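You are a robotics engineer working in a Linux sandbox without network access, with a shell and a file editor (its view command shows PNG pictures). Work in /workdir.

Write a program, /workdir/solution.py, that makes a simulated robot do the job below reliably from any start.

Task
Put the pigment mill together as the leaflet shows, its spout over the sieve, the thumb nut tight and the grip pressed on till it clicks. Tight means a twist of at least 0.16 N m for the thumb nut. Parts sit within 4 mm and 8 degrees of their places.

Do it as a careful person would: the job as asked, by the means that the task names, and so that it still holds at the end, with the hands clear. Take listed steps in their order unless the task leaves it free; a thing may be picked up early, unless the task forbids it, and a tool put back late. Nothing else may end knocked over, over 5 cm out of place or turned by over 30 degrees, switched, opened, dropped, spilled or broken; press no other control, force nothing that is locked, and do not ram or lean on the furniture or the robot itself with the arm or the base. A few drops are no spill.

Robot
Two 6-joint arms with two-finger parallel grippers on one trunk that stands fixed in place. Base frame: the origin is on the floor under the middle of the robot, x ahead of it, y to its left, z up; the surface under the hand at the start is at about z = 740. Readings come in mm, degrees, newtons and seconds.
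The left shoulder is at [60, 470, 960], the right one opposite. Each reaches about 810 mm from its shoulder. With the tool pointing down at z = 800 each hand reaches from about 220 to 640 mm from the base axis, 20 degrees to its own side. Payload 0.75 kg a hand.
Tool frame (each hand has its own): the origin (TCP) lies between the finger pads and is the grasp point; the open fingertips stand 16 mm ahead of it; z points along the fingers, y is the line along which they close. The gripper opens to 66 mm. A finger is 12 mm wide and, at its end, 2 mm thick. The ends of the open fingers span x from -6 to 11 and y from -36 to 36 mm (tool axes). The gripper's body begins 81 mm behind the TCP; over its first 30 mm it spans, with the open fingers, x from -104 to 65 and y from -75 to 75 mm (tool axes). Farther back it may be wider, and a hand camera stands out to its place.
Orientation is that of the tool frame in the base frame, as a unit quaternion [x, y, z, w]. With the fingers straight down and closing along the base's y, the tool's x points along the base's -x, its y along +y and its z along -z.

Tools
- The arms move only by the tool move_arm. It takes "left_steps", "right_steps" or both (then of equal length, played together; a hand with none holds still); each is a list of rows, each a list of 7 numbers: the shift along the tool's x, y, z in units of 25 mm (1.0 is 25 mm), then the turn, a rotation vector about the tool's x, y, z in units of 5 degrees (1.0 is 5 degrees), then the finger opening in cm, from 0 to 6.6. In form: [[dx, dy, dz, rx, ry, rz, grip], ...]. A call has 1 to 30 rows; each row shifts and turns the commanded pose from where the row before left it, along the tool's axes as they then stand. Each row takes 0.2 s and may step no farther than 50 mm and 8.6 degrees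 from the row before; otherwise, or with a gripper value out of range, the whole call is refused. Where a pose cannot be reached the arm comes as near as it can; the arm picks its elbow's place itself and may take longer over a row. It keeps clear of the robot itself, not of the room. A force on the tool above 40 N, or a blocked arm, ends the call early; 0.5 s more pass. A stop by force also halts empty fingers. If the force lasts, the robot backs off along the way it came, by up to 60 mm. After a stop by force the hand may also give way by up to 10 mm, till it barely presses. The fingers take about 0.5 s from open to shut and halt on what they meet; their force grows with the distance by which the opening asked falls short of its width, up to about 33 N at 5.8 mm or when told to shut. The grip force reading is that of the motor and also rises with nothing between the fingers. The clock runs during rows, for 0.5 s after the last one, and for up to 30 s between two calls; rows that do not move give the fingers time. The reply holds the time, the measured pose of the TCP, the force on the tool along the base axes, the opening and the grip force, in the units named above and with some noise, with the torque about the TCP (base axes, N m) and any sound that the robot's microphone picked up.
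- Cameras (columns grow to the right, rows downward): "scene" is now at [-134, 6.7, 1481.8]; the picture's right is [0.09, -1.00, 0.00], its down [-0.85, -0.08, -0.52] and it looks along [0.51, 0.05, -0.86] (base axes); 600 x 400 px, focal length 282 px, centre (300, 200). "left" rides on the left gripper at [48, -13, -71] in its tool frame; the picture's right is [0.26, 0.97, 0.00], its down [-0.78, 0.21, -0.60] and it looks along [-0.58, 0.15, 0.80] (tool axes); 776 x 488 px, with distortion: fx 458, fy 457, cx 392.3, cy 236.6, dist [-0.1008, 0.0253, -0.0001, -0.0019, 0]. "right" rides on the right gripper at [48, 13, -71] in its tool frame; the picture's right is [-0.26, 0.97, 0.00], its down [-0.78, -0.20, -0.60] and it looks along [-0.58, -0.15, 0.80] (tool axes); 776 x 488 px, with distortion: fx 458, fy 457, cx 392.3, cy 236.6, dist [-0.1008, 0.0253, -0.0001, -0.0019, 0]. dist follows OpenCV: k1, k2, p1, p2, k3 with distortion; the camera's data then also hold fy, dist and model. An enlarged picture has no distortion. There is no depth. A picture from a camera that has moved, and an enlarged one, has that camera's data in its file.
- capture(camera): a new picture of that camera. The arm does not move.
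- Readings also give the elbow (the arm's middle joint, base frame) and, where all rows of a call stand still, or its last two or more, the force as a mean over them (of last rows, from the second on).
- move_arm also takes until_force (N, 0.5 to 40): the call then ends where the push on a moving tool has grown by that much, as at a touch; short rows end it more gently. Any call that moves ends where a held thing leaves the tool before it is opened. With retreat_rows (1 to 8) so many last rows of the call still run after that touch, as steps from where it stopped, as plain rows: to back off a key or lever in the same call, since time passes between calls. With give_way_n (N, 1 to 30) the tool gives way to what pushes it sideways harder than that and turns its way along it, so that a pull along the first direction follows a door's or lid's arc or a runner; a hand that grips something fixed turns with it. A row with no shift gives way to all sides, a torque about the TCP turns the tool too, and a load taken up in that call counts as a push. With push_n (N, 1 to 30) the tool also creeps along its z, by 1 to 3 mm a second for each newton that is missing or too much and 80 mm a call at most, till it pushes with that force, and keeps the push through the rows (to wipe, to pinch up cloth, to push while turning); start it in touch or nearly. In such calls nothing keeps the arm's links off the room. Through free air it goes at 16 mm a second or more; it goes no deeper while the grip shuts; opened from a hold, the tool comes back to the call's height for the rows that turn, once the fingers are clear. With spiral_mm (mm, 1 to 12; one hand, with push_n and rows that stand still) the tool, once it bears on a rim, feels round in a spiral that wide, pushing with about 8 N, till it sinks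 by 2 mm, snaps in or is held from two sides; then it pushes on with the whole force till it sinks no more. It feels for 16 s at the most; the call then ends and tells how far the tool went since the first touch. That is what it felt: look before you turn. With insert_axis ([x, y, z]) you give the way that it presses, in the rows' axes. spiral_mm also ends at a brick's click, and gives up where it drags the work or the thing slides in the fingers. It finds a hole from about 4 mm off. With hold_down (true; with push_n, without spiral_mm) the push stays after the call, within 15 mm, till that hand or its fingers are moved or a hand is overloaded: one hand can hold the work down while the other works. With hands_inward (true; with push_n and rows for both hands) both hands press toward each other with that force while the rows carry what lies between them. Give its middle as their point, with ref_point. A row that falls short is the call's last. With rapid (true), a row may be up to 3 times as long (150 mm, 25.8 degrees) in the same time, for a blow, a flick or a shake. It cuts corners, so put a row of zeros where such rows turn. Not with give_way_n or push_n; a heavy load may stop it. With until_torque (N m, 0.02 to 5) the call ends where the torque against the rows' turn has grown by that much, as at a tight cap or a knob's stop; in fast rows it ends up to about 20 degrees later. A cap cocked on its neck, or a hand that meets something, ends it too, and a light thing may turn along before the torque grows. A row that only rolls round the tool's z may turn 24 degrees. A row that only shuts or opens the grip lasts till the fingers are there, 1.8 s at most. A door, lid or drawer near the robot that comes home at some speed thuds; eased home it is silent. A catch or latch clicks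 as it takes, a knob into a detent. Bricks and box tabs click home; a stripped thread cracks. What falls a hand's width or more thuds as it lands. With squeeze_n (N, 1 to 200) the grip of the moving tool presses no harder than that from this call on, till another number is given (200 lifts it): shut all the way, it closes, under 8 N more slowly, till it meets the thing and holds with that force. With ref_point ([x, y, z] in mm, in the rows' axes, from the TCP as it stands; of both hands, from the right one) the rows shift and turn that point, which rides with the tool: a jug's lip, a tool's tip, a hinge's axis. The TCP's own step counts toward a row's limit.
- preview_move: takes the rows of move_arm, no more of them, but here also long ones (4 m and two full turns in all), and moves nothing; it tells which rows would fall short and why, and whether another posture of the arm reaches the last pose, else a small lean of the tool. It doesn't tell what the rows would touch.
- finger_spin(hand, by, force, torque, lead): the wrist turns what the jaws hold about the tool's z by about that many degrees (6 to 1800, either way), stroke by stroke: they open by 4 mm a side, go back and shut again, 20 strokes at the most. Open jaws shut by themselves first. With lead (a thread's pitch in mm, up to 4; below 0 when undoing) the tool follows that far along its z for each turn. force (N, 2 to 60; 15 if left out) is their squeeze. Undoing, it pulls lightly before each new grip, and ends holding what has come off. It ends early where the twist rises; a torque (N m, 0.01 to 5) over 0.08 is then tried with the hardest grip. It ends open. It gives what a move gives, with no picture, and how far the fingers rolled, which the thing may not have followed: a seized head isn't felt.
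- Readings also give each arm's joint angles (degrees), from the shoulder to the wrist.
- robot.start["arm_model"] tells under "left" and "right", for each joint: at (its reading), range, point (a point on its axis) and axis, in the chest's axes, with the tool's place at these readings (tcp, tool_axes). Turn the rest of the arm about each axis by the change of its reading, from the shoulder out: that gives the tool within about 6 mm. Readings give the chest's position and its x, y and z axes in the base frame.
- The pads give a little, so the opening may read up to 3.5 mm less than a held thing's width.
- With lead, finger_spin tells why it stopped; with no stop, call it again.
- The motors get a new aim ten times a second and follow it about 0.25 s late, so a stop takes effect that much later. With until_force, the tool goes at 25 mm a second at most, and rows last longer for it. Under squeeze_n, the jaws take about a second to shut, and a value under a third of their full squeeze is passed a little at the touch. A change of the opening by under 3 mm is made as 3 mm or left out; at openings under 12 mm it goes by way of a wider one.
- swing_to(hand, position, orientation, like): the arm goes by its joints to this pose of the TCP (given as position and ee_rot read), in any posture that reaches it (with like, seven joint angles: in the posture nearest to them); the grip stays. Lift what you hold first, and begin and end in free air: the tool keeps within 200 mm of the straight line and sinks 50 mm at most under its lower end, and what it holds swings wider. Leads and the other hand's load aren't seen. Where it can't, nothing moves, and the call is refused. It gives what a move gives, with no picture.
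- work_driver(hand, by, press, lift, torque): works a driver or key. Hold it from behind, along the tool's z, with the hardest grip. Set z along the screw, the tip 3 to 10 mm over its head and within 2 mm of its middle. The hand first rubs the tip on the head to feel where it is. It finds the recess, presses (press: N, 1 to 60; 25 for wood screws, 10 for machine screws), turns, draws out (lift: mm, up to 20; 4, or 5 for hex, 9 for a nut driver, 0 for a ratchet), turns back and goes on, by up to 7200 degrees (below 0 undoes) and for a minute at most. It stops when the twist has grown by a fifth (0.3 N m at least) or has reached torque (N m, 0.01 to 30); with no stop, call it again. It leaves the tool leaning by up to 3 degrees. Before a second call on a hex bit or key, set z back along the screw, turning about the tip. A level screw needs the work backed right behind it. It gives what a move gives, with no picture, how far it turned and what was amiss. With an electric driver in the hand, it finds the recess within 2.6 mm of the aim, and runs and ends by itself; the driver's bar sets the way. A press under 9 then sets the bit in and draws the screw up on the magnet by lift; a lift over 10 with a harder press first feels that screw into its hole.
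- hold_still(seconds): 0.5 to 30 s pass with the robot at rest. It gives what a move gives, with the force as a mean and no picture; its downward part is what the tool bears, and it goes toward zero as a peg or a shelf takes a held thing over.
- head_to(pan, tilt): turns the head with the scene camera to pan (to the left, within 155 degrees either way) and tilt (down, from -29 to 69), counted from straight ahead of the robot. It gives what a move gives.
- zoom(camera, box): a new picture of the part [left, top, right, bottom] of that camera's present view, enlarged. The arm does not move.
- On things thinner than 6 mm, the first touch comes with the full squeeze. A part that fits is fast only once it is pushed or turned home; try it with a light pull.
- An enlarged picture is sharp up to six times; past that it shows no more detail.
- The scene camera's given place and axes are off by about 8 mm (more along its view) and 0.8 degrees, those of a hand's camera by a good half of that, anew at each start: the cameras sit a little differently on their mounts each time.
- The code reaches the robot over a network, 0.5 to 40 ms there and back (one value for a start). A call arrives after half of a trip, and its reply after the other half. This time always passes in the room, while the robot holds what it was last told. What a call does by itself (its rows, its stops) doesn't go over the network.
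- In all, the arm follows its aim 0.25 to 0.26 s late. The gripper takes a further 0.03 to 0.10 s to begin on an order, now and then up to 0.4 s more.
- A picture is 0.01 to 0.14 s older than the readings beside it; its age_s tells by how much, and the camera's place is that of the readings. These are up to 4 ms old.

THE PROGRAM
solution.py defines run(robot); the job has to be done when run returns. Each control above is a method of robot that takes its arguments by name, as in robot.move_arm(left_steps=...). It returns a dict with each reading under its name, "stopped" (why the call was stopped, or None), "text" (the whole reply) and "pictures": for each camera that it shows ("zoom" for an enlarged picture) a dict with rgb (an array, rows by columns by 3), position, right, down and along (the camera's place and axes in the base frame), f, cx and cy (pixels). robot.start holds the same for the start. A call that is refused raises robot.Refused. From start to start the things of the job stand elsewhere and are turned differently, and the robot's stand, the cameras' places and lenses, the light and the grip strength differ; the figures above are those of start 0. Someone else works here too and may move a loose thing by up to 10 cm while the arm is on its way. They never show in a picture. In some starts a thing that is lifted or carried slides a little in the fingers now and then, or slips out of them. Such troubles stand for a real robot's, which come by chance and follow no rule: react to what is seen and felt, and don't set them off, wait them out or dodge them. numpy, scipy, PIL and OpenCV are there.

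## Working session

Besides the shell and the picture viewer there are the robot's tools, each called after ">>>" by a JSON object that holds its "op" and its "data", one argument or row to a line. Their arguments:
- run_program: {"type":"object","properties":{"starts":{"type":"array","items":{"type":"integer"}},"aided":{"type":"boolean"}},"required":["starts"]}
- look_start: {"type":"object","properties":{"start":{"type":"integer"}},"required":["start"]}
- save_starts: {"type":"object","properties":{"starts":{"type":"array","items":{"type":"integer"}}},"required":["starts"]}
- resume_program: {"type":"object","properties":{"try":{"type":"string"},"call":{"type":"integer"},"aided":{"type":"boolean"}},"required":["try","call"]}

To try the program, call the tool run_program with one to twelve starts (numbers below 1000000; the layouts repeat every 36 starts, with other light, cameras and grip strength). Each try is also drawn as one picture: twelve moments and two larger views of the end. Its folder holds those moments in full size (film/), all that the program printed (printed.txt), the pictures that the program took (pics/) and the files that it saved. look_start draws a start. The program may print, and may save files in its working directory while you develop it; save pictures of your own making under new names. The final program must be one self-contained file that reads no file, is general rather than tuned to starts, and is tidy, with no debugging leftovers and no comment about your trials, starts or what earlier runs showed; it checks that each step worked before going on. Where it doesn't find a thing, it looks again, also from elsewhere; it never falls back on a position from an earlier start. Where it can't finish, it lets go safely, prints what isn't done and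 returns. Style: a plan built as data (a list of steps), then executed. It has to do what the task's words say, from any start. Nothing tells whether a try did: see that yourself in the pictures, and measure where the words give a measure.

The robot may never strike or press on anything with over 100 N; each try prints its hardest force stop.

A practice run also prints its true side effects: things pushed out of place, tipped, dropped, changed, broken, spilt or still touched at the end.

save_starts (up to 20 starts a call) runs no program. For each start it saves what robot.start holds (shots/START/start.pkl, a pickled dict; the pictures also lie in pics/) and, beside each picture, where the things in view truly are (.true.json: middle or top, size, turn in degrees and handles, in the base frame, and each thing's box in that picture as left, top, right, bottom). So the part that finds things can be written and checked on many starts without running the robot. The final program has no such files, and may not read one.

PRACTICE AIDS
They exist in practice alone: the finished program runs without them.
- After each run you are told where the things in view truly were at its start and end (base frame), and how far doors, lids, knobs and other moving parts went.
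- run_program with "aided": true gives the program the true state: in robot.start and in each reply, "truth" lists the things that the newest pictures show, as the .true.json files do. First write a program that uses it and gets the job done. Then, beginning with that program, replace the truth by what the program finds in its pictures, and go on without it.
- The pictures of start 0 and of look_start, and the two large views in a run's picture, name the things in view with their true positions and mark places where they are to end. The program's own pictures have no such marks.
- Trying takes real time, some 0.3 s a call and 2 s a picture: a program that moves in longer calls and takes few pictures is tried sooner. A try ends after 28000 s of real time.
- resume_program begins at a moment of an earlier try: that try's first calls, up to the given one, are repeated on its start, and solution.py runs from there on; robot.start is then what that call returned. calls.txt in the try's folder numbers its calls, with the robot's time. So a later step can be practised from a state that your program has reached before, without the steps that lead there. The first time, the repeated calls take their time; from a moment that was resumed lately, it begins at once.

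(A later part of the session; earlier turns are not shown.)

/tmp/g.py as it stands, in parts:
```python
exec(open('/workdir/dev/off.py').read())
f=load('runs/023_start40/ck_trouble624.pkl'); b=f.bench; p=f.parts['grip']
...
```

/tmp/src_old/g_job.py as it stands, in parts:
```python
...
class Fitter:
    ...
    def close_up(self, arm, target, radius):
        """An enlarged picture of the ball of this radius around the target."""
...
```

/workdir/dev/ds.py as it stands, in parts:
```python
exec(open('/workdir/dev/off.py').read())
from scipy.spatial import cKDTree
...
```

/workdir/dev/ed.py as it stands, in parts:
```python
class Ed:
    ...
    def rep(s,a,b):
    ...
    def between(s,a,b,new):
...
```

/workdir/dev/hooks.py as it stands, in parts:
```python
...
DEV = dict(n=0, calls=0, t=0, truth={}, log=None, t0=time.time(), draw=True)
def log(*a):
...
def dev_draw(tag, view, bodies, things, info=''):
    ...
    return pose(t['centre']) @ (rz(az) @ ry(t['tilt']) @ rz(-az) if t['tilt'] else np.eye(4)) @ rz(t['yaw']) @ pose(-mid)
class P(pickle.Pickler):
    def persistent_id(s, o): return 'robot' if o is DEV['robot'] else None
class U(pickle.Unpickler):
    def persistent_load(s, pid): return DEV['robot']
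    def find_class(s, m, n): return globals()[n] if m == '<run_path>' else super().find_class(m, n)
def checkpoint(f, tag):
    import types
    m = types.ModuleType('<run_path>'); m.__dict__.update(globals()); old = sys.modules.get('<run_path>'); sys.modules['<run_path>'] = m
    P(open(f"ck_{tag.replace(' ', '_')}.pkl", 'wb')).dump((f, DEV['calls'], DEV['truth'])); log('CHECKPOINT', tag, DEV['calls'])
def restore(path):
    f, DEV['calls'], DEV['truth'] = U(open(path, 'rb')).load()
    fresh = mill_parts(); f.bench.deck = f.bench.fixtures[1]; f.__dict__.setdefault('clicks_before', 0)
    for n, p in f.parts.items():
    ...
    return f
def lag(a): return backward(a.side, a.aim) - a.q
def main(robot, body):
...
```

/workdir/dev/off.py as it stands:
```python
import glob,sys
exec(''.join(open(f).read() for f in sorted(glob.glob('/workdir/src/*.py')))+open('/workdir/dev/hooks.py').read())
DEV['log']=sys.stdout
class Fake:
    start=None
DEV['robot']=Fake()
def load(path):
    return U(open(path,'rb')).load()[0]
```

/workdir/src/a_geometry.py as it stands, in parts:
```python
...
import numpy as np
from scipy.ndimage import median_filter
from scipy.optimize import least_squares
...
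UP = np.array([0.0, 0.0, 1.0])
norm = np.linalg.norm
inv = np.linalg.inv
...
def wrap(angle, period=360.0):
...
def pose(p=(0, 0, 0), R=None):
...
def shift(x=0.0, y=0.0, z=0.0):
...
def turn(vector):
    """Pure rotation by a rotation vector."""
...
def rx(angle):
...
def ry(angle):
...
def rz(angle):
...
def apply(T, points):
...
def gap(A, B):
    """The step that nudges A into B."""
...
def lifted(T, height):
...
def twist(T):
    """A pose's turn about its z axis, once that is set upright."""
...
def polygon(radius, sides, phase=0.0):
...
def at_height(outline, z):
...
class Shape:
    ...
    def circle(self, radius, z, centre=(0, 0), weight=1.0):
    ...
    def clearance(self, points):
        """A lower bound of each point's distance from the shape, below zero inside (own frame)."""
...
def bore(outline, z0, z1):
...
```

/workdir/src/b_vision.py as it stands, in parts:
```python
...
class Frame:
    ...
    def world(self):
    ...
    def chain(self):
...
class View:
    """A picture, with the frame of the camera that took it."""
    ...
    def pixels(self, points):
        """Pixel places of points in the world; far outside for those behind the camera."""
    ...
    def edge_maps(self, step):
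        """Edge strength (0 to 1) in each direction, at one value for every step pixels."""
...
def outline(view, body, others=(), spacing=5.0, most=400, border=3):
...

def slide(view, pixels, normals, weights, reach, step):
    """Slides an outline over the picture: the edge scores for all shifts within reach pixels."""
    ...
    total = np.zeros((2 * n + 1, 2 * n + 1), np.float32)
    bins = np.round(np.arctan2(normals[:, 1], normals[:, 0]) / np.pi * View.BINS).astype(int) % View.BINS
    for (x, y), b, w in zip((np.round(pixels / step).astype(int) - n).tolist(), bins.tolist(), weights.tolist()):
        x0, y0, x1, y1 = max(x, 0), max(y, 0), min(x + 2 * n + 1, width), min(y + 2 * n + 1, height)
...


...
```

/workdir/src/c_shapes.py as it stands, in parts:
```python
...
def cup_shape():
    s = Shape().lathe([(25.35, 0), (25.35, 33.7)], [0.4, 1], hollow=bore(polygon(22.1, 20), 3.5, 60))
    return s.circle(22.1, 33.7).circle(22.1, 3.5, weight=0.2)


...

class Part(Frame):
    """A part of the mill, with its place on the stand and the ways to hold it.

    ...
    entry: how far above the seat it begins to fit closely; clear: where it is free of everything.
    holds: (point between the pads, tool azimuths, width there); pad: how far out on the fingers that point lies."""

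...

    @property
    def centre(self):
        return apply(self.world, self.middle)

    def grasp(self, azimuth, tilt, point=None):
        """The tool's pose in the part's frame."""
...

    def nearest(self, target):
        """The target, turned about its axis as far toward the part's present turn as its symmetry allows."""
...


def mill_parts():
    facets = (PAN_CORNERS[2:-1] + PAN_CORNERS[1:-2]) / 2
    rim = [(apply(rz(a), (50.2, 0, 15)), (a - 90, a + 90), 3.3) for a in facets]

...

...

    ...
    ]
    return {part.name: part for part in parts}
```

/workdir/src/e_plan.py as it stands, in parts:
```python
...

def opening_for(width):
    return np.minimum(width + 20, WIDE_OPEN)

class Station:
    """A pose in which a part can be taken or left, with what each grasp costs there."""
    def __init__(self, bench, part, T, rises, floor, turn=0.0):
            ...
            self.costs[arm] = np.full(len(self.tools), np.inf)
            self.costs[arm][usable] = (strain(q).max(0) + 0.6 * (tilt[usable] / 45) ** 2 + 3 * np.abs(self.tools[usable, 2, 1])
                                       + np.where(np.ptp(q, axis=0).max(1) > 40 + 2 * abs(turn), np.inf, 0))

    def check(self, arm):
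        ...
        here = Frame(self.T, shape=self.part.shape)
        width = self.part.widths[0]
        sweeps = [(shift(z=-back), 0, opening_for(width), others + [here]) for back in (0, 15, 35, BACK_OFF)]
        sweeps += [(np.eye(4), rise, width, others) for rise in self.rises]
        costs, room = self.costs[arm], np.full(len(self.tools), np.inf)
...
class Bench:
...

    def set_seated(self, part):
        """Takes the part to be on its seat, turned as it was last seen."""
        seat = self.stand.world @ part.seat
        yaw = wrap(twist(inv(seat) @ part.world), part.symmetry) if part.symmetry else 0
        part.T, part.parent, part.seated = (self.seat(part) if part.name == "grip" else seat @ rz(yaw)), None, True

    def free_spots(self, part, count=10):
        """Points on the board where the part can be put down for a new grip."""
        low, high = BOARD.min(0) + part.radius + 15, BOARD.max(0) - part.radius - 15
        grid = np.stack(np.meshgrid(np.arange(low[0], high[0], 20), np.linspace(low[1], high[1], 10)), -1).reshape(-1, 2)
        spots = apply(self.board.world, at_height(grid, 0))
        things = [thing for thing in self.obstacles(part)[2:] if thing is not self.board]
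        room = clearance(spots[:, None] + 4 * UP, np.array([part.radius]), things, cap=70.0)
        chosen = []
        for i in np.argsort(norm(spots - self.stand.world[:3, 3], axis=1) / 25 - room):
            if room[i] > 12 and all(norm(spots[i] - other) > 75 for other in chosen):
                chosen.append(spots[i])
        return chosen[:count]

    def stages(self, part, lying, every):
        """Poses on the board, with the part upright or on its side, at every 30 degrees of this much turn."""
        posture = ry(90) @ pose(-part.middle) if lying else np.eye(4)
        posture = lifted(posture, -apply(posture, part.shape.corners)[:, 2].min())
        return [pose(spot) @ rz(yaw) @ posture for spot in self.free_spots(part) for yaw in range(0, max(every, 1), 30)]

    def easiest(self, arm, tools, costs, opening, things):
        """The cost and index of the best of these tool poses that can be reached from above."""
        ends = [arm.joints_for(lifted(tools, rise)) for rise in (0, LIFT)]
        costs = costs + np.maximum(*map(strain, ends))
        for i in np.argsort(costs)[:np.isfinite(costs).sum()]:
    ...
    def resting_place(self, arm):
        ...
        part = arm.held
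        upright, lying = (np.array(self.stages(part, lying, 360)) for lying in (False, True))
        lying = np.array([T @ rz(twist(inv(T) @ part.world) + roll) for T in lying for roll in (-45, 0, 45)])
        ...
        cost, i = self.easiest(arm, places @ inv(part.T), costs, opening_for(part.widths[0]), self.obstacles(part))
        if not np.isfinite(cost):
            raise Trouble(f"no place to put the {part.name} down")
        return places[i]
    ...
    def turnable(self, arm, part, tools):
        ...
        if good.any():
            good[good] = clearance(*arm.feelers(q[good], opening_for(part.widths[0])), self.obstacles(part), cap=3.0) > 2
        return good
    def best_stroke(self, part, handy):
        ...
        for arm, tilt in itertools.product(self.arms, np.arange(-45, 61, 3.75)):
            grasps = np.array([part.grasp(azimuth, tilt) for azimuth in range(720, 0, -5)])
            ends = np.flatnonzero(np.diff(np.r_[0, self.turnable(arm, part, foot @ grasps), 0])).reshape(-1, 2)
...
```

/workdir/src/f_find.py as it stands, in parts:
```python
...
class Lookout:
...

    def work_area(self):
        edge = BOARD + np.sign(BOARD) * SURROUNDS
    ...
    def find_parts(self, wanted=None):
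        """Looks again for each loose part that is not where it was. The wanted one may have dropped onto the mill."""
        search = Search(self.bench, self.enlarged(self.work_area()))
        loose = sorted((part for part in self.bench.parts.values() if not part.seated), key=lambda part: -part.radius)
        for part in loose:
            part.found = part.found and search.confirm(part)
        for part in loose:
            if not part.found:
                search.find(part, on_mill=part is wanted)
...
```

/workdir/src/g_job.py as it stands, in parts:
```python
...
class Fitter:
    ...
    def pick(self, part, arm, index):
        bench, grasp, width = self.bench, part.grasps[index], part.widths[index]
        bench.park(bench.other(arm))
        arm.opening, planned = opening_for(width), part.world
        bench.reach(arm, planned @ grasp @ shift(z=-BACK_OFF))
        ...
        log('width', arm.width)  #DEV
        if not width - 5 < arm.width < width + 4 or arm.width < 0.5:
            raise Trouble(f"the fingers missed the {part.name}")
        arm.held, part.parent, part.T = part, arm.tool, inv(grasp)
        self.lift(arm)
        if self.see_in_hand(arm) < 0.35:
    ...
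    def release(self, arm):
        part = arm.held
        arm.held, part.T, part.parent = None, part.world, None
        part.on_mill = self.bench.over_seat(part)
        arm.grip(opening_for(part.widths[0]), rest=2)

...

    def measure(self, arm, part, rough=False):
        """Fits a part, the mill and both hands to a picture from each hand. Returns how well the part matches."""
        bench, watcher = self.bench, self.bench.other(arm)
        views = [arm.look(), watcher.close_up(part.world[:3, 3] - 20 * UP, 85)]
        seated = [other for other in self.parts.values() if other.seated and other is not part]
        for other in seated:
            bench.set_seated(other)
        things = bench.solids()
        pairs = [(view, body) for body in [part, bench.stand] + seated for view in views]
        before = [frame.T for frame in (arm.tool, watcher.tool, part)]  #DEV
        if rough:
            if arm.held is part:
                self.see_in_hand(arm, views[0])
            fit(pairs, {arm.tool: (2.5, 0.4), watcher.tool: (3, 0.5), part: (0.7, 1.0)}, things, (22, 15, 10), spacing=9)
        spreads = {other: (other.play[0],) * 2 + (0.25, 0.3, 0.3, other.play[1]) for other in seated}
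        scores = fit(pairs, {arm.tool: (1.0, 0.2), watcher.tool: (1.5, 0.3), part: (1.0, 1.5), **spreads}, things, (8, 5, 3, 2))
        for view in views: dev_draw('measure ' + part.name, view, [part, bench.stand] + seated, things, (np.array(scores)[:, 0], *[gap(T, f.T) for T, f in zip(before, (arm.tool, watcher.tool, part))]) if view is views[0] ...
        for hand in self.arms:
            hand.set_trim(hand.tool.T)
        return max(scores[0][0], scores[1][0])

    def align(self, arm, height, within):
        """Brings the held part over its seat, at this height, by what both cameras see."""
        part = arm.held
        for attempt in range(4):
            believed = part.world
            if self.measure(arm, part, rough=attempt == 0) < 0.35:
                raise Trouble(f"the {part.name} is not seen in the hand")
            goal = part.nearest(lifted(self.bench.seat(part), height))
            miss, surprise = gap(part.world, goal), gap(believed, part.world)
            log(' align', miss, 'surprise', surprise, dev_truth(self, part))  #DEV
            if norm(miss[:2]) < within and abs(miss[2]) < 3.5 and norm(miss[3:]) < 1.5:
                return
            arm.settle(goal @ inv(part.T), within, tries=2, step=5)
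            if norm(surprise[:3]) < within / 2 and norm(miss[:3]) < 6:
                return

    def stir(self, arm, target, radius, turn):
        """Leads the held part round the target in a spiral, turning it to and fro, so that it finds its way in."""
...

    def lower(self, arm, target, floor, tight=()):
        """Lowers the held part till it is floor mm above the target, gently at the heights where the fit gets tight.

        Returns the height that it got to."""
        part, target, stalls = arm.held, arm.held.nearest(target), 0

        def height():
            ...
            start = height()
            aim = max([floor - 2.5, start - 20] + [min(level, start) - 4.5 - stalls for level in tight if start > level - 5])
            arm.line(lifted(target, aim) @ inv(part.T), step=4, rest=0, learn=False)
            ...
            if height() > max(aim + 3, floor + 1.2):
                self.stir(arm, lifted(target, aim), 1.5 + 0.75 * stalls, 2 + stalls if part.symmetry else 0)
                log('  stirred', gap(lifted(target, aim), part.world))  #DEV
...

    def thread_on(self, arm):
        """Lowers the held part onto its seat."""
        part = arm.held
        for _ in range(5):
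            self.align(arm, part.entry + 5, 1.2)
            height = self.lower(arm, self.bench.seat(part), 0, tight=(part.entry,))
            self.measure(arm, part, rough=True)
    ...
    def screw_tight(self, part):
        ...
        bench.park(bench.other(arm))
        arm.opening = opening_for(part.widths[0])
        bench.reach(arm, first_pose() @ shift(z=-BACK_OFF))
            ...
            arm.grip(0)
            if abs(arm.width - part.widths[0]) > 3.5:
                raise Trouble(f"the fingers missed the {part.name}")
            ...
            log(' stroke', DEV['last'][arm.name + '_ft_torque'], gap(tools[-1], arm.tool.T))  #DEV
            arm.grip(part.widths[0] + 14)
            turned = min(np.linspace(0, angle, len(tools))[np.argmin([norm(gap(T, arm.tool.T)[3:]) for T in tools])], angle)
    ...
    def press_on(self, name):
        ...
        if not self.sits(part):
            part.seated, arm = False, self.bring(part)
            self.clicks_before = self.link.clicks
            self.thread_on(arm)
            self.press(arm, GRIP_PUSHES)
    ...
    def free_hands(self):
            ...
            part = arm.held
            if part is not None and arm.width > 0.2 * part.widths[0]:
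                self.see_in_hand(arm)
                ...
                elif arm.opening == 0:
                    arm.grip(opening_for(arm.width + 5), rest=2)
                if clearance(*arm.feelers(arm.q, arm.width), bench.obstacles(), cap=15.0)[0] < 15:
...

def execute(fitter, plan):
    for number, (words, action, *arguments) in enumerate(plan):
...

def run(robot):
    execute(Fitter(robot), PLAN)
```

View /tmp/m.jpg

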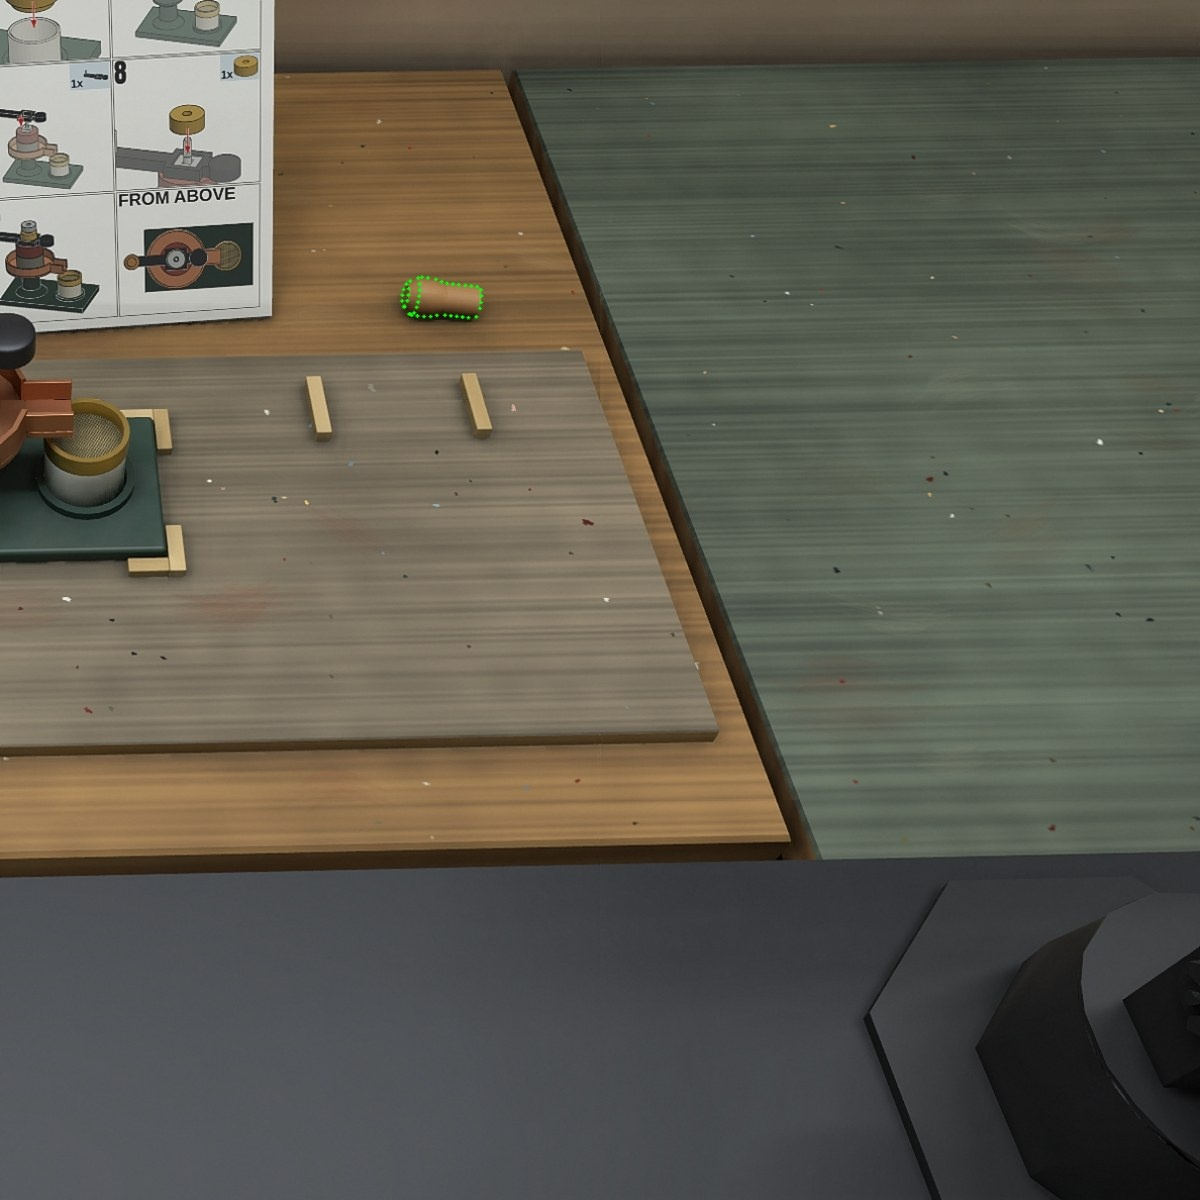

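```bash
cd /workdir && python3 - <<'E'
import sys; sys.path.insert(0,'dev')
from ed import Ed
with Ed('src/c_shapes.py') as e:
    e.rep('''[(25.35, 0), (25.35, 33.7)], [0.4, 1], hollow=bore(polygon(22.1, 20), 3.5, 60))
    return s.circle(22.1, 33.7).circle(22.1, 3.5, weight=0.2)''','''[(25.25, 0), (25.25, 33.6)], [0.4, 1], hollow=bore(polygon(22, 20), 3.5, 60))
    return s.circle(22, 33.6).circle(22, 3.5, weight=0.2)''')
    e.between('    holds: (point between','    @property\n    def centre','''    holds: (point between the pads, tool azimuths, how far out on the fingers that point lies), the preferred first.
    width: between the pads."""

    def __init__(self, name, shape, mass, seat, base, symmetry, play, entry, clear, width, holds):
        super().__init__(np.eye(4), shape=shape)
        self.name, self.mass, self.seat, self.base = name, mass, shift(*seat), base
        self.symmetry, self.play, self.entry, self.clear = symmetry, play, entry, clear
        self.height = shape.corners[:, 2].max()
        self.radius = norm(shape.corners[:, :2], axis=1).max()
        self.girth = shape.corners[:, 1].max()
        self.middle = np.array([0, 0, self.height / 2])
        self.width, self.opening = width, min(width + 16, WIDE_OPEN)
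        self.hold, _, self.pad = holds[0]
        self.found = self.on_mill = self.seated = False
        self.missed_at, self.taken_from = [], None
        grasps, kinds, costs = [], [], []
        for i, (point, azimuths, pad) in enumerate(holds):
            for azimuth, tilt in itertools.product(azimuths, np.arange(-135, 136, 7.5)):
                grasps.append(grasp_at(point, azimuth, tilt, pad))
                kinds.append((i, tilt, azimuth % symmetry if symmetry else 0))
                costs.append(0.8 * (pad != self.pad or point[2] != self.hold[2]))
        self.grasps, self.grasp_costs = np.array(grasps), np.array(costs)
        self.kinds = np.unique(np.round(kinds, 3), axis=0, return_inverse=True)[1].ravel()

''')
    e.between('    def grasp(self, azimuth','    def nearest(','')
    e.rep('''class Part(Frame):''','''def grasp_at(point, azimuth, tilt, pad):
    """The tool's pose with a point between its pads, pad mm beyond the tool's origin."""
    return shift(*point) @ tool_turn(azimuth, tilt) @ shift(-1.5, 0, -pad)


class Part(Frame):''')
    e.between('    rim = [(apply(rz(a)','    return {part.name','''    rim = [(apply(rz(a), (50.2, 0, 15)), (a - 90, a + 90), 9) for a in facets]

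    def across(*places, azimuths=range(0, 360, 15)):
        return [((0, 0, z), azimuths, pad) for z, pad in places]

    def spindle(z):
        return SPINDLE_TOP - z

    parts = [
        Part("cup", cup_shape(), 0.04, (*RING, 11.8), None, 0, (0.5, 1), 5.4, 5.4, 50.5, across((22, 4), (25, 10))),
        Part("sieve", sieve_shape(), 0.04, (*RING, 38.5), "cup", 0, (1.0, 1), 7.1, 7.1, 52, across((15, 10.5), (16.5, 13))),
        Part("pan", pan_shape(), 0.15, (0, 0, 70.1), None, 360, (0.3, 2), 29.9, spindle(70.1), 3.3, rim),
        Part("bed stone", bed_stone_shape(), 0.22, (0, 0, 75.7), None, 90, (0.25, 1), 24.3, spindle(75.7), 58, across((21, 4), (23, 10))),
        Part("runner stone", runner_shape(), 0.2, (0, 0, 107), None, 90, (0.4, 3), spindle(107), spindle(107), 58, across((15, 7), (17, 11))),
        Part("crank", crank_shape(), 0.15, (0, 0, 131.1), "runner stone", 360, (0.7, 3), 9.8, spindle(131.1), 38, across((9.5, 12), azimuths=(0, 180))),
        Part("collar", collar_shape(), 0.09, (0, 0, 143.1), None, 0, (0.35, 1), spindle(143.1), spindle(143.1), 34, across((9.5, 12), (11, 13.5))),
        Part("thumb nut", nut_shape(), 0.07, (0, 0, 157), None, 0, (0.2, 5), spindle(157), spindle(157), 31.5,
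             across((11.5, 10.5), (13, 13), azimuths=range(15, 360, 30))),
        Part("grip", grip_shape(), 0.02, (*PIN, 142.8), "crank", 0, (0.7, 1), PIN_TOP - 11.7, PIN_TOP - 11.7, 22.2,
             across((15, 9), (15, 12), azimuths=range(0, 360, 10))),
    ]
''')
with Ed('src/e_plan.py') as e:
    e.between('def opening_for(width)','class Station','')
    e.rep("+ 3 * np.abs(self.tools[usable, 2, 1])\n","+ 3 * np.abs(self.tools[usable, 2, 1])\n                                       + part.grasp_costs[usable]\n")
    e.rep('''        width = self.part.widths[0]
        sweeps = [(shift(z=-back), 0, opening_for(width), others + [here]) for back in (0, 15, 35, BACK_OFF)]
        sweeps += [(np.eye(4), rise, width, others) for rise in self.rises]''','''        sweeps = [(shift(z=-back), 0, self.part.opening, others + [here]) for back in (0, 15, 35, BACK_OFF)]
        sweeps += [(np.eye(4), rise, self.part.width, others) for rise in self.rises]''')
    e.between('    def set_seated(self, part)','    def easiest(','''    def set_seated(self, part):
        """Takes the part to be on its seat, turned as it was last seen."""
        seat = self.stand.world @ part.seat
        yaw = wrap(twist(inv(seat) @ part.world), part.symmetry) if part.symmetry else 0
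        part.T = inv(self.stand.world) @ self.seat(part) if part.name == "grip" else part.seat @ rz(yaw)
        part.parent, part.seated = self.stand, True

    def set_loose(self, part):
        part.T, part.parent, part.seated = part.world, None, False

    def stages(self, part, lying, every, count=10):
        """Free poses on the board, with the part upright or on its side, at every 30 degrees of this much turn."""
        posture = ry(90) @ pose(-part.middle) if lying else np.eye(4)
        posture = lifted(posture, -apply(posture, part.shape.corners)[:, 2].min())
        radius = max(part.girth, part.height / 2)
        low, high = BOARD.min(0) + radius + 15, BOARD.max(0) - radius - 15
        grid = np.stack(np.meshgrid(np.arange(low[0], high[0], 20), np.linspace(low[1], high[1], 10)), -1).reshape(-1, 2)
        spots = apply(self.board.world, at_height(grid, 0))
        things = [thing for thing in self.obstacles(part)[2:] if thing is not self.board]
        room = clearance(spots[:, None] + 4 * UP, np.array([radius]), things, cap=70.0)
        chosen = []
        for i in np.argsort(norm(spots - self.stand.world[:3, 3], axis=1) / 25 - room):
            if room[i] > 12 and all(norm(spots[i] - other) > 75 for other in chosen):
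                chosen.append(spots[i])
        poses = np.array([pose(spot) @ rz(yaw) @ posture for spot in chosen[:count] for yaw in range(0, max(every, 1), 30)]).reshape(-1, 4, 4)
        points = part.shape.skin @ np.swapaxes(poses[:, :3, :3], 1, 2) + poses[:, None, :3, 3]
        return poses[clearance(points, np.zeros(points.shape[1]), things, cap=12.0) > 10]

''')
    e.between('        upright, lying = (np.array(self.stages','        if not np.isfinite(cost):\n            raise Trouble(f"no place to put','''        upright, lying = (self.stages(part, lying, 360) for lying in (False, True))
        options = [(T, 1 if part.name == "grip" else 0) for T in upright]
        options += [(T @ rz(twist(inv(T) @ part.world) + roll), 0 if part.name == "grip" else 20) for T in lying for roll in (-45, 0, 45)]
        if part.taken_from is not None:
            options.append((part.taken_from, 2))
        places, costs = np.array([T for T, _ in options]).reshape(-1, 4, 4), np.array([cost for _, cost in options])
        costs = costs + norm(places[:, :3, 3] - part.centre, axis=1) / 100
        cost, i = self.easiest(arm, places @ inv(part.T), costs, part.opening, self.obstacles(part))
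''')
    e.rep("opening_for(part.widths[0])), self.obstacles(part), cap=3.0)","part.opening), self.obstacles(part), cap=3.0)")
    e.rep("part.grasp(azimuth, tilt) for","grasp_at(part.hold, azimuth, tilt, part.pad) for")
with Ed('src/b_vision.py') as e:
    e.rep('''def slide(view, pixels''','''def normal_bins(normals):
    return np.round(np.arctan2(normals[:, 1], normals[:, 0]) / np.pi * View.BINS).astype(int) % View.BINS


def scan(pairs, frame, things, reaches, count):
    """The shifts of a frame, within these reaches along the three axes, at which the pairs' edges match best."""
    steps = np.stack(np.meshgrid(*(np.arange(-reach, reach + 0.1, 0.8) for reach in reaches), indexing="ij"), -1)
    scores = -3 * ((steps / reaches) ** 2).sum(-1)
    for view, body in pairs:
        sign = (frame in body.chain()) - (frame in view.frame.chain())
        if sign:
            own, _, normals, weights = outline(view, body, things, 10, 60)
            maps = np.pad(np.array(view.edge_maps(4)), ((0, 0), (0, 1), (0, 1)))
            cells = np.round(view.pixels(apply(body.world, own) + sign * steps[..., None, :]) / 4)
            x, y = np.moveaxis(np.clip(cells, -1, np.array(maps.shape[:0:-1]) - 1).astype(int), -1, 0)
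            scores += maps[normal_bins(normals), y, x] @ weights
    peaks = scores >= maximum_filter(scores, 3)
    return steps[peaks][np.argsort(-scores[peaks])[:count]]


def slide(view, pixels''')
    e.rep('''    bins = np.round(np.arctan2(normals[:, 1], normals[:, 0]) / np.pi * View.BINS).astype(int) % View.BINS
    for (x, y), b, w in zip((np.round(pixels / step).astype(int) - n).tolist(), bins.tolist(), weights.tolist()):''','''    for (x, y), b, w in zip((np.round(pixels / step).astype(int) - n).tolist(), normal_bins(normals).tolist(), weights.tolist()):''')
with Ed('src/a_geometry.py') as e:
    e.rep("import median_filter","import maximum_filter, median_filter")
with Ed('src/f_find.py') as e:
    e.rep('''    def work_area(self):''','''    def close_up(self, target):
        return self.enlarged(target + np.array([(-1, -1, 0), (1, 1, 0)]))

    def work_area(self):''')
    e.rep('''        search = Search(self.bench, self.enlarged(self.work_area()))
''','''        search = Search(self.bench, self.enlarged(self.work_area()))
        for body, others in ((self.bench.board, [self.bench.brackets]), (self.bench.stand, [])):
            before = body.T  #DEV
            fit([(search.view, thing) for thing in [body] + others], {body: (1.5, 1.5, 0.01, 0.01, 0.01, 0.5)}, search.screens(), (6, 4, 2, 2))
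            log('slid', gap(before, body.T)) if norm(gap(before, body.T)) > 0.3 else None  #DEV
''')
with Ed('src/g_job.py') as e:
    e.rep("bench, grasp, width = self.bench, part.grasps[index], part.widths[index]","bench, grasp = self.bench, part.grasps[index]")
    e.rep("arm.opening, planned = opening_for(width), part.world","arm.opening, planned = part.opening, part.world")
    e.rep("if not width - 5 < arm.width < width + 4 or arm.width < 0.5:","if not max(part.width - 5, 0.5) < arm.width < part.width + 4:")
    e.rep("        arm.held, part.parent, part.T = part, arm.tool, inv(grasp)\n","        part.taken_from = None if part.on_mill else part.world\n        arm.held, part.parent, part.T = part, arm.tool, inv(grasp)\n")
    e.rep('''        arm.held, part.T, part.parent = None, part.world, None
        part.on_mill = self.bench.over_seat(part)
        arm.grip(opening_for(part.widths[0]), rest=2)''','''        self.bench.set_loose(part)
        arm.held, part.on_mill = None, self.bench.over_seat(part)
        arm.grip(part.opening, rest=2)''')
    e.between('    def measure(self, arm, part, rough=False):','    def align(','''    def measure(self, arm, part, rough=False):
        """Takes a picture with each camera to find where the part is. Returns how well it matches."""
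        target = part.world[:3, 3] - 20 * UP
        views = [arm.look(), self.bench.other(arm).close_up(target, 85), self.lookout.close_up(target)]
        dev_case(self, arm, part, views, rough)  #DEV
        return self.fit_all(arm, part, views, rough)

    def fit_all(self, arm, part, views, rough):
        """Fits the part, the mill and both hands to the pictures of the working hand, the watching hand and the head."""
        bench, watcher = self.bench, self.bench.other(arm)
        seated = [other for other in self.parts.values() if other.seated and other is not part]
        for other in seated:
            bench.set_seated(other)
        things, mill = bench.solids(), [bench.stand] + seated
        pairs = [(view, body) for body in [part] + mill for view in views]
        before = [frame.T for frame in (arm.tool, watcher.tool, part, bench.stand)]  #DEV
        if rough:
            if arm.held is part:
                self.see_in_hand(arm, views[0])
            fit([(views[1], body) for body in mill], {watcher.tool: (3, 0.5)}, things, (22, 15, 10, 6), spacing=9)
            frames, results = (arm.tool, watcher.tool, part), []
            start = [frame.T for frame in frames]
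            for step in [np.zeros(3), *scan(pairs, arm.tool, things, (8, 8, 4), 2)]:
                arm.tool.T, watcher.tool.T, part.T = pose(step) @ start[0], start[1], start[2]
                scores = fit(pairs, {arm.tool: (2, 0.4), watcher.tool: (1, 0.2), part: (0.7, 1.0)}, things, (12, 7, 4), spacing=9)
                results.append((sum(score * count for score, count in scores) - 0.1 * norm(gap(start[0], arm.tool.T)[:3]) ** 2,
                                [frame.T for frame in frames]))
                DEV.setdefault('starts', []).append((step, results[-1][0], gap(start[0], arm.tool.T)))  #DEV
            arm.tool.T, watcher.tool.T, part.T = max(results, key=lambda result: result[0])[1]
        spreads = {other: (other.play[0],) * 2 + (0.25, 0.3, 0.3, other.play[1]) for other in seated}
        spreads.update({arm.tool: (1.0, 0.2), watcher.tool: (1.5, 0.3), part: (1.0, 1.5), bench.stand: (0.3, 0.3, 0.01, 0.01, 0.01, 0.1)})
        scores = fit(pairs, spreads, things, (8, 5, 3, 2))
        for view in views: dev_draw('measure ' + part.name, view, [part] + mill, things, (np.array(scores)[:6, 0], *[gap(T, f.T) for T, f in zip(before, (arm.tool, watcher.tool, part, bench.stand))]) if view is views[0] else '')  #DEV
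        for hand in self.arms:
            hand.set_trim(hand.tool.T)
        return max(scores[0][0], scores[1][0])

''')
    e.rep('''    def lower(self, arm, target, floor, tight=()):
        """Lowers the held part till it is floor mm above the target, gently at the heights where the fit gets tight.

        Returns the height that it got to."""
        part, target, stalls = arm.held, arm.held.nearest(target), 0
''','''    def lower(self, arm, floor, radius):
        """Lowers the held part till it is floor mm above its seat, gently where the fit gets tight, stirring it if it stalls.

        Returns the height that it got to."""
        part, stalls = arm.held, 0
        target = part.nearest(self.bench.seat(part))
''')
    e.rep("aim = max([floor - 2.5, start - 20] + [min(level, start) - 4.5 - stalls for level in tight if start > level - 5])","aim = max(floor - 2.5, min(part.entry, start) - 4.5 - stalls if start > part.entry - 5 else start - 20)")
    e.rep("self.stir(arm, lifted(target, aim), 1.5 + 0.75 * stalls,","self.stir(arm, lifted(target, aim), radius * (1 + 0.5 * stalls),")
    e.rep('''    def thread_on(self, arm):
        """Lowers the held part onto its seat."""
        part = arm.held
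        for _ in range(5):
            self.align(arm, part.entry + 5, 1.2)
            height = self.lower(arm, self.bench.seat(part), 0, tight=(part.entry,))''','''    def thread_on(self, arm, floor=0.0):
        """Lowers the held part onto its seat, or to this height above it."""
        part = arm.held
        for radius in (1.5, 2, 2.5, 2.5):
            self.align(arm, part.entry + 5, 1.2)
            height = self.lower(arm, floor, radius)''')
    e.rep("arm.opening = opening_for(part.widths[0])","arm.opening = part.opening")
    e.rep("abs(arm.width - part.widths[0]) > 3.5","abs(arm.width - part.width) > 3.5")
    e.rep("arm.grip(part.widths[0] + 14)","arm.grip(part.opening)")
    e.rep('''            part.seated, arm = False, self.bring(part)
            self.clicks_before = self.link.clicks
            self.thread_on(arm)''','''            self.bench.set_loose(part)
            arm = self.bring(part)
            self.clicks_before = self.link.clicks
            self.thread_on(arm, floor=1.5)''')
    e.rep("arm.width > 0.2 * part.widths[0]","arm.width > 0.2 * part.width")
    e.rep("arm.grip(opening_for(arm.width + 5), rest=2)","arm.grip(min(arm.width + 20, WIDE_OPEN), rest=2)")
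    e.between('def execute(fitter, plan):','def run(robot):','''def carry_out(fitter, words, action, *arguments):
    """Does one step of the plan, freeing the hands and beginning anew when it goes wrong. Returns whether it is done."""
    for _ in range(TRIES):
        trouble = attempt(action, fitter, *arguments)
        if trouble is None:
            return True
        print(f"Could not {words}: {trouble}.")
        if all(attempt(fitter.free_hands) for _ in range(3)):
            break
        checkpoint(fitter, f'trouble{DEV["calls"]}')  #DEV
    return False


def execute(fitter, plan):
    for number, step in enumerate(plan):
        if not carry_out(fitter, *step):
            print("Not done: " + "; ".join(words for words, *_ in plan[number:]) + ".")
            return
        checkpoint(fitter, f'{len(PLAN) - len(plan) + number + 1}')  #DEV
    print("The mill is put together.")


''')
with Ed('dev/hooks.py') as e:
    e.between("class P(pickle.Pickler):","class U(",'''def dev_view(png, frame, f, c, dist, size):
    if png is None:
        v = View.__new__(View); v.__dict__.update(frame=frame, f=f, centre=c, dist=dist, size=size, maps={}); return v
    return View(dict(rgb=cv2.imdecode(png, 1), f=f[0], fy=f[1], cx=c[0] + .5, cy=c[1] + .5, dist=dist), frame)
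def dev_shape(key):
    return SHAPES[key]
class P(pickle.Pickler):
    keep = ()
    def persistent_id(s, o):
        if o is DEV['robot']: return 'robot'
        if isinstance(o, Shape) and len(o.points) > 100 and hasattr(o, 'tag'): return 'shape ' + o.tag
    def reducer_override(s, o):
        if type(o) is View: return dev_view, (cv2.imencode('.png', o.rgb)[1] if any(o is v for v in s.keep) else None, o.frame, o.f, o.centre, o.dist, o.size)
        if type(o) is Part: return Part.__new__, (Part,), {k: v for k, v in o.__dict__.items() if k not in ('grasps', 'kinds', 'grasp_costs', 'shape')}
        return NotImplemented
def dev_dump(path, data, views=()):
    import types
    m = types.ModuleType('<run_path>'); m.__dict__.update(globals()); sys.modules['<run_path>'] = m
    p = P(open(path, 'wb')); p.keep = views; p.dump(data)
def dev_case(f, arm, part, views, rough):
    if not DEV['draw']: return
    os.makedirs('c', exist_ok=True); dev_dump(f"c/{DEV['calls']:04d}_{part.name.replace(' ', '_')}.pkl", (f, arm, part, views, rough, DEV['truth']), views)
def freshen(f):
    fresh = mill_parts()
    for n, p in f.parts.items():
        for k, v in fresh[n].__dict__.items():
            if k not in ('T', 'parent', 'found', 'seated', 'on_mill', 'missed_at', 'taken_from') or k not in p.__dict__: p.__dict__[k] = v
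    f.bench.stand.shape = stand_shape()
    return f
''')
    e.rep("def dev_shape(key):\n    return SHAPES[key]\n","")
    e.rep("        if isinstance(o, Shape) and len(o.points) > 100 and hasattr(o, 'tag'): return 'shape ' + o.tag\n","")
    e.between("def checkpoint(f, tag):","def lag(a)",'''def checkpoint(f, tag):
    dev_dump(f"ck_{tag.replace(' ', '_')}.pkl", (f, DEV['calls'], DEV['truth'])); log('CHECKPOINT', tag, DEV['calls'])
def restore(path):
    f, DEV['calls'], DEV['truth'] = U(open(path, 'rb')).load()
    for a in f.arms: a.read(DEV['robot'].start)
    return freshen(f)
''')
with Ed('dev/off.py') as e:
    e.rep("return U(open(path,'rb')).load()[0]","return freshen(U(open(path,'rb')).load()[0])")
E
grep -n "opening_for\|widths" src/*.py; python3 dev/build.py e1; python3 /tmp/g.py 2>&1 | tail -3
```

```text
    q=a.joints_for(here.tools[i]); print(c[i].round(2),here.tools[i][:3,2],here.tools[i][:3,1],q,[clearance(*a.feelers(q,opening_for(22.2)),[t],cap=5.)[0].round(1) for t in b.obstacles(p)[:6]])
                                                                                                                         ^^^^^^^^^^^
NameError: name 'opening_for' is not defined
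```

```bash
cd /workdir && cat dev/sv.py; cat > /tmp/g.py <<'E'
import json,glob,numpy as np
for s in range(20):
    T={}
    for f in glob.glob(f'/workdir/shots/{s}/pics/*.true.json'):
        d=json.load(open(f)); d=d if isinstance(d,list) else [v for v in d.values() if isinstance(v,list)][0]
        for t in d: T[t['name']]=t
    if 'mill stand' not in T: print(s,'-'); continue
    print(s,[int(v) for v in T['mill stand']['centre'][:2]],' '.join(f"{n.split()[-2 if 'stone' in n else -1][:3]}{int(T[n]['centre'][0])},{int(T[n]['centre'][1])}" for n in ['china cup','brass sieve','copper pan','grey bed stone','red runner stone','brass collar','thumb nut','wooden grip'] if n in T))
E
python3 /tmp/g.py
```

```text
exec(open('/workdir/dev/ds.py').read())
def survey(n):
    s=pickle.load(open(f'/workdir/data/survey/{n}.pkl','rb')); f=load('/workdir/runs/016_start18/ck_ready.pkl')
    b=f.bench; b.parts=f.parts=mill_parts(); b.board.T=b.stand.T=s['board']; b.stand.shape=stand_shape()
    for a,q in zip(f.arms,s['q']): a.calibration[:]=0; a.trim=np.eye(4); a.q=q; a.tool.T=a.tool_at(q)
    b.deck=b.fixtures[1]
    v=mkview(s); f.lookout.eye=v.frame; DEV['truth']=s['truth']; DEV['draw']=False
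    return f,v,s
0 [474, 0] cup609,-310 sie334,-283 pan576,361 bed401,375 run392,284 col399,147 nut385,-376 gri285,-219
1 [574, 0] cup513,-335 sie421,-208 pan619,307 bed511,328 run463,174 col712,279 nut493,-151 gri412,-266
2 [524, 0] cup380,-162 sie333,-89 pan601,373 bed407,337 run468,420 col413,240 nut451,-269 gri444,-149
3 [474, 150] cup350,1 sie280,130 pan550,522 bed356,554 run416,409 col434,515 nut361,87 gri310,-169
4 [474, 0] cup332,-371 sie466,-256 pan600,337 bed545,145 run409,143 col423,239 nut465,-325 gri646,-309
5 [574, 50] cup413,-71 sie477,-271 pan664,351 bed483,335 run610,471 col489,198 nut455,-140 gri494,-418
6 [524, 50] cup368,-339 sie656,-280 pan624,374 bed453,467 run455,297 col594,232 nut439,-217 gri379,-30
7 [524, 50] cup660,-229 sie381,52 pan593,343 bed568,242 run427,207 col449,292 nut417,-34 gri324,-133
8 [474, -200] cup359,-384 sie436,-581 pan622,144 bed445,147 run387,67 col522,-34 nut316,-584 gri562,-240
9 [474, 150] cup281,30 sie308,-83 pan573,459 bed347,527 run392,355 col568,323 nut283,-234 gri427,-128
10 [474, 0] cup451,-261 sie284,-105 pan569,351 bed344,268 run471,231 col438,415 nut284,-306 gri375,-36
11 [474, -50] cup554,-431 sie300,-146 pan611,247 bed355,340 run396,138 col448,232 nut322,-231 gri476,-454
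12 [474, 0] cup364,-381 sie328,-241 pan569,347 bed394,375 run397,242 col406,148 nut278,-386 gri474,-214
13 [474, 0] cup318,-202 sie307,10 pan507,254 bed388,370 run357,230 col344,145 nut314,-86 gri442,-378
14 [474, 50] cup444,-264 sie347,-99 pan556,378 bed405,328 run418,220 col345,468 nut300,-218 gri335,-352
15 [474, 0] cup454,-272 sie442,-177 pan565,352 bed371,292 run546,186 col458,190 nut342,17 gri487,-384
16 [474, 50] cup331,-330 sie301,-53 pan519,357 bed388,327 run625,322 col523,194 nut566,90 gri244,-105
17 [524, -50] cup448,-340 sie373,49 pan563,309 bed410,253 run397,147 col600,140 nut333,-179 gri495,-190
18 [524, 0] cup394,-352 sie400,-91 pan647,357 bed403,403 run446,313 col523,376 nut372,-215 gri387,-159
19 [524, 0] cup476,-303 sie412,-62 pan553,191 bed418,158 run547,323 col516,412 nut330,-77 gri602,-366
```

```bash
cd /workdir && cat > dev/mc.py <<'E'
exec(open('/workdir/dev/off.py').read())
import io
DEV['log']=io.StringIO()
f=load('runs/023_start40/ck_3.pkl'); b=f.bench
for a in f.arms: a.calibration[:]=0; a.trim=np.eye(4); a.q=PARKED.copy(); a.tool.T=a.tool_at(a.q)
rng=np.random.default_rng(int(sys.argv[1])); N=int(sys.argv[2]); mode=sys.argv[3]; names=[n for n in f.parts if len(sys.argv)<5 or any(a in n for a in sys.argv[4:])]
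ST=[(474,-200),(474,-50),(474,0),(474,50),(474,150),(524,-50),(524,0),(524,50),(574,0),(574,50),(524,100),(574,-50),(474,-100),(474,100)]
def drop(p,x,y,R):
    p.parent=None; p.T=pose((x,y,900))@R@pose(-p.middle)
    pts=apply(inv(b.board.world),apply(p.T,p.shape.skin)); g=ground(pts)
    p.T=lifted(p.T,-(pts[:,2]-g).min()); return np.ptp(g)
order=list(f.parts)
for n in names:
    bad=0; costs=[]; t0=time.time(); legs=0
    for _ in range(N):
        sx,sy=ST[rng.integers(len(ST))]; b.board.T=b.stand.T=shift(sx,sy+40,752)@rz(-90)
        for k,m in enumerate(order):
            q=f.parts[m]; q.found=q.seated=k<order.index(n)
            if q.seated: q.parent=None; q.T=b.stand.T@q.seat; b.set_seated(q)
        p=f.parts[n]; p.found=True; p.on_mill=False
        while True:
            left=n in('pan','bed stone','runner stone','collar')
            x=sx+(rng.uniform(30,130) if n=='pan' else rng.uniform(-140,160) if left else rng.uniform(-230,175)); y=sy+(rng.uniform(140,420) if left else rng.uniform(-470,50))
            R=rz(rng.uniform(0,360))
            if n=='crank': x,y,R=sx+65,sy-270,rz(-90)
            if mode=='side' or (n=='grip' and mode=='up'): R=R@rx(85 if n=='grip' else 90)@rz(rng.uniform(0,360))
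            if mode=='down': R=R@rx(180)
            e=drop(p,x,y,R)
            if n=='crank' or (e==0 and x<715 and x>240 and min(norm(np.array([x-60,y-s])) for s in(-470,470))<655 and clearance(apply(p.T,p.shape.skin)[None],np.zeros(len(p.shape.skin)),[t for t in b.obstacles(p)[2:] if t is not b.board])[0]>8): break
        try:
            st,lg=b.route(p,-FIRST_STROKE if n=='thumb nut' else 0); costs.append(sum(l[0] for l in lg)); legs+=len(lg)>1
        except Trouble: bad+=1; print('  fail',n,(sx,sy),p.centre,p.T[:3,2],'here',[round(Station(b,p,p.world,(35,),740).costs[a].min(),1) for a in f.arms])
    print(n,'bad',bad,'of',N,'2legs',legs,'cost',np.percentile(costs or [0],[50,90,100]).round(1),'t',round((time.time()-t0)/N,1),flush=True)
E
(python3 dev/mc.py 0 25 up cup sieve pan bed grip > /tmp/a.txt 2>&1 &) ; timeout 550 python3 dev/mc.py 0 25 up runner crank collar nut; sleep 20; cat /tmp/a.txt
```

```text
runner stone bad 0 of 25 2legs 0 cost [1.  2.4 4.2] t 6.3
  fail crank (574, -50) [ 639. -320.  780.] [0. 0. 1.] here [np.float64(inf), np.float64(3.6)]
  fail crank (574, 0) [ 639. -270.  780.] [0. 0. 1.] here [np.float64(inf), np.float64(inf)]
  fail crank (574, -50) [ 639. -320.  780.] [0. 0. 1.] here [np.float64(inf), np.float64(3.6)]
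  fail crank (574, 0) [ 639. -270.  780.] [0. 0. 1.] here [np.float64(inf), np.float64(inf)]
  fail crank (574, -50) [ 639. -320.  780.] [0. 0. 1.] here [np.float64(inf), np.float64(3.6)]
  fail crank (574, 50) [ 639. -220.  780.] [0. 0. 1.] here [np.float64(inf), np.float64(inf)]
crank bad 6 of 25 2legs 9 cost [1.1 3.1 3.1] t 0.6
collar bad 0 of 25 2legs 1 cost [1.1 2.1 3. ] t 4.5
  fail thumb nut (474, 100) [559.19  92.01 760.55] [0. 0. 1.] here [np.float64(0.3), np.float64(inf)]
thumb nut bad 1 of 25 2legs 11 cost [0.8 1.7 3.6] t 2.5
cup bad 0 of 25 2legs 0 cost [1.  2.6 3.7] t 4.1
sieve bad 0 of 25 2legs 0 cost [0.4 1.4 2.3] t 4.9
```

```bash
cd /workdir && cat /tmp/a.txt; python3 - <<'E'
import pickle
s=pickle.load(open('/workdir/shots/1/start.pkl','rb'))
m=s['arm_model']['right']
print(m.keys() if isinstance(m,dict) else type(m))
for j in m['joints']: print(j)
E
cat dev/base.py | head -40
```

```text
cup bad 0 of 25 2legs 0 cost [1.  2.6 3.7] t 4.1
sieve bad 0 of 25 2legs 0 cost [0.4 1.4 2.3] t 4.9
dict_keys(['at', 'range', 'point', 'axis', 'slides', 'tcp', 'tool_axes'])
import numpy as np, pickle, time
from scipy.spatial.transform import Rotation as Rot
def Rz(d): return Rot.from_euler('z',d,degrees=True).as_matrix()
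def Ry(d): return Rot.from_euler('y',d,degrees=True).as_matrix()
def Rx(d): return Rot.from_euler('x',d,degrees=True).as_matrix()
DOWN=np.diag([-1.,1,-1])
def toolR(az,tilt,roll=0): return Rz(az)@Ry(-tilt)@DOWN@Rz(roll)
L1,L2,L3,OFF=305.85,300.,199.7,11.227
LO=np.array([-175,-104,2,-175,-105,-175.]);HI=np.array([175,70,178,175,126,175.])
def fk(h,q):
    s=-1 if h=='left' else 1
    S=np.array([60,-470.*s,960])
    A=Rz(s*q[0]); E=S+A@Ry(q[1]+OFF)@[0,0,L1]
    F=A@Ry(q[1]+q[2]); W=E+F@[0,0,L2]
    R=F@Rz(s*q[3])@Ry(q[4])@Rz(s*q[5])
    return W+R[:,2]*L3,R
def ik(h,p,R,like=None):
    s=-1 if h=='left' else 1
    S=np.array([60,-470.*s,960]); w=p-R[:,2]*L3-S
    d=np.linalg.norm(w)
    if d>L1+L2-1: return None
    az=np.degrees(np.arctan2(w[1],w[0])); el=np.degrees(np.arctan2(np.hypot(w[0],w[1]),w[2]))
    a=np.degrees(np.arccos((L1**2+d*d-L2**2)/(2*L1*d))); b=np.degrees(np.arccos((L2**2+d*d-L1**2)/(2*L2*d)))
    q1=el-a-OFF; q2=el+b-q1
    M=(Rz(az)@Ry(q1+q2)).T@R
    e=Rot.from_matrix(M).as_euler('ZYZ',degrees=True)
    wr=lambda x:(x+180)%360-180
    c=[np.array([s*az,q1,q2,s*e[0],e[1],s*e[2]]),np.array([s*az,q1,q2,wr(s*e[0]+180),-e[1],wr(s*e[2]+180)])]
    if like is None: return c[0]
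    return min(c,key=lambda q:np.abs(q-like).sum())
def q6(r,h): return np.delete(np.array(r[h+'_joint angles']),2)
class Arm:
    def __init__(s,robot,h):
        s.r=robot;s.h=h;s.last=robot.start
        s.p,s.R=s.read(); s.g=6.6; s.q=q6(s.last,h); s.log=[]
    def read(s):
        return np.array(s.last[s.h+'_position']),Rot.from_quat(s.last[s.h+'_ee_rot']).as_matrix()
    def send(s,poses,g=None,hold=0,**kw):
        g=s.g if g is None else g
        rows=[]Traceback (most recent call last):
  File "<stdin>", line 5, in <module>
KeyError: 'joints'
```

```bash
cd /workdir && python3 - <<'E'
import pickle
s=pickle.load(open('/workdir/shots/1/start.pkl','rb'))
m=s['arm_model']['right']
print(m['range'],m['at'])
E
ps aux | grep mc.py | head -3; cat /tmp/a.txt
```

```text
[[-175.0, 175.0], [-104.0, 70.0], [0.0, 0.0], [2.0, 178.0], [-175.0, 175.0], [-105.0, 126.0], [-175.0, 175.0]] [43.44, 18.87, 0.0, 80.75, 0.01, 81.67, 43.12]
agent     5887  0.0  0.0   4320  2660 ?        S    22:36   0:00 grep mc.py
cup bad 0 of 25 2legs 0 cost [1.  2.6 3.7] t 4.1
sieve bad 0 of 25 2legs 0 cost [0.4 1.4 2.3] t 4.9
```

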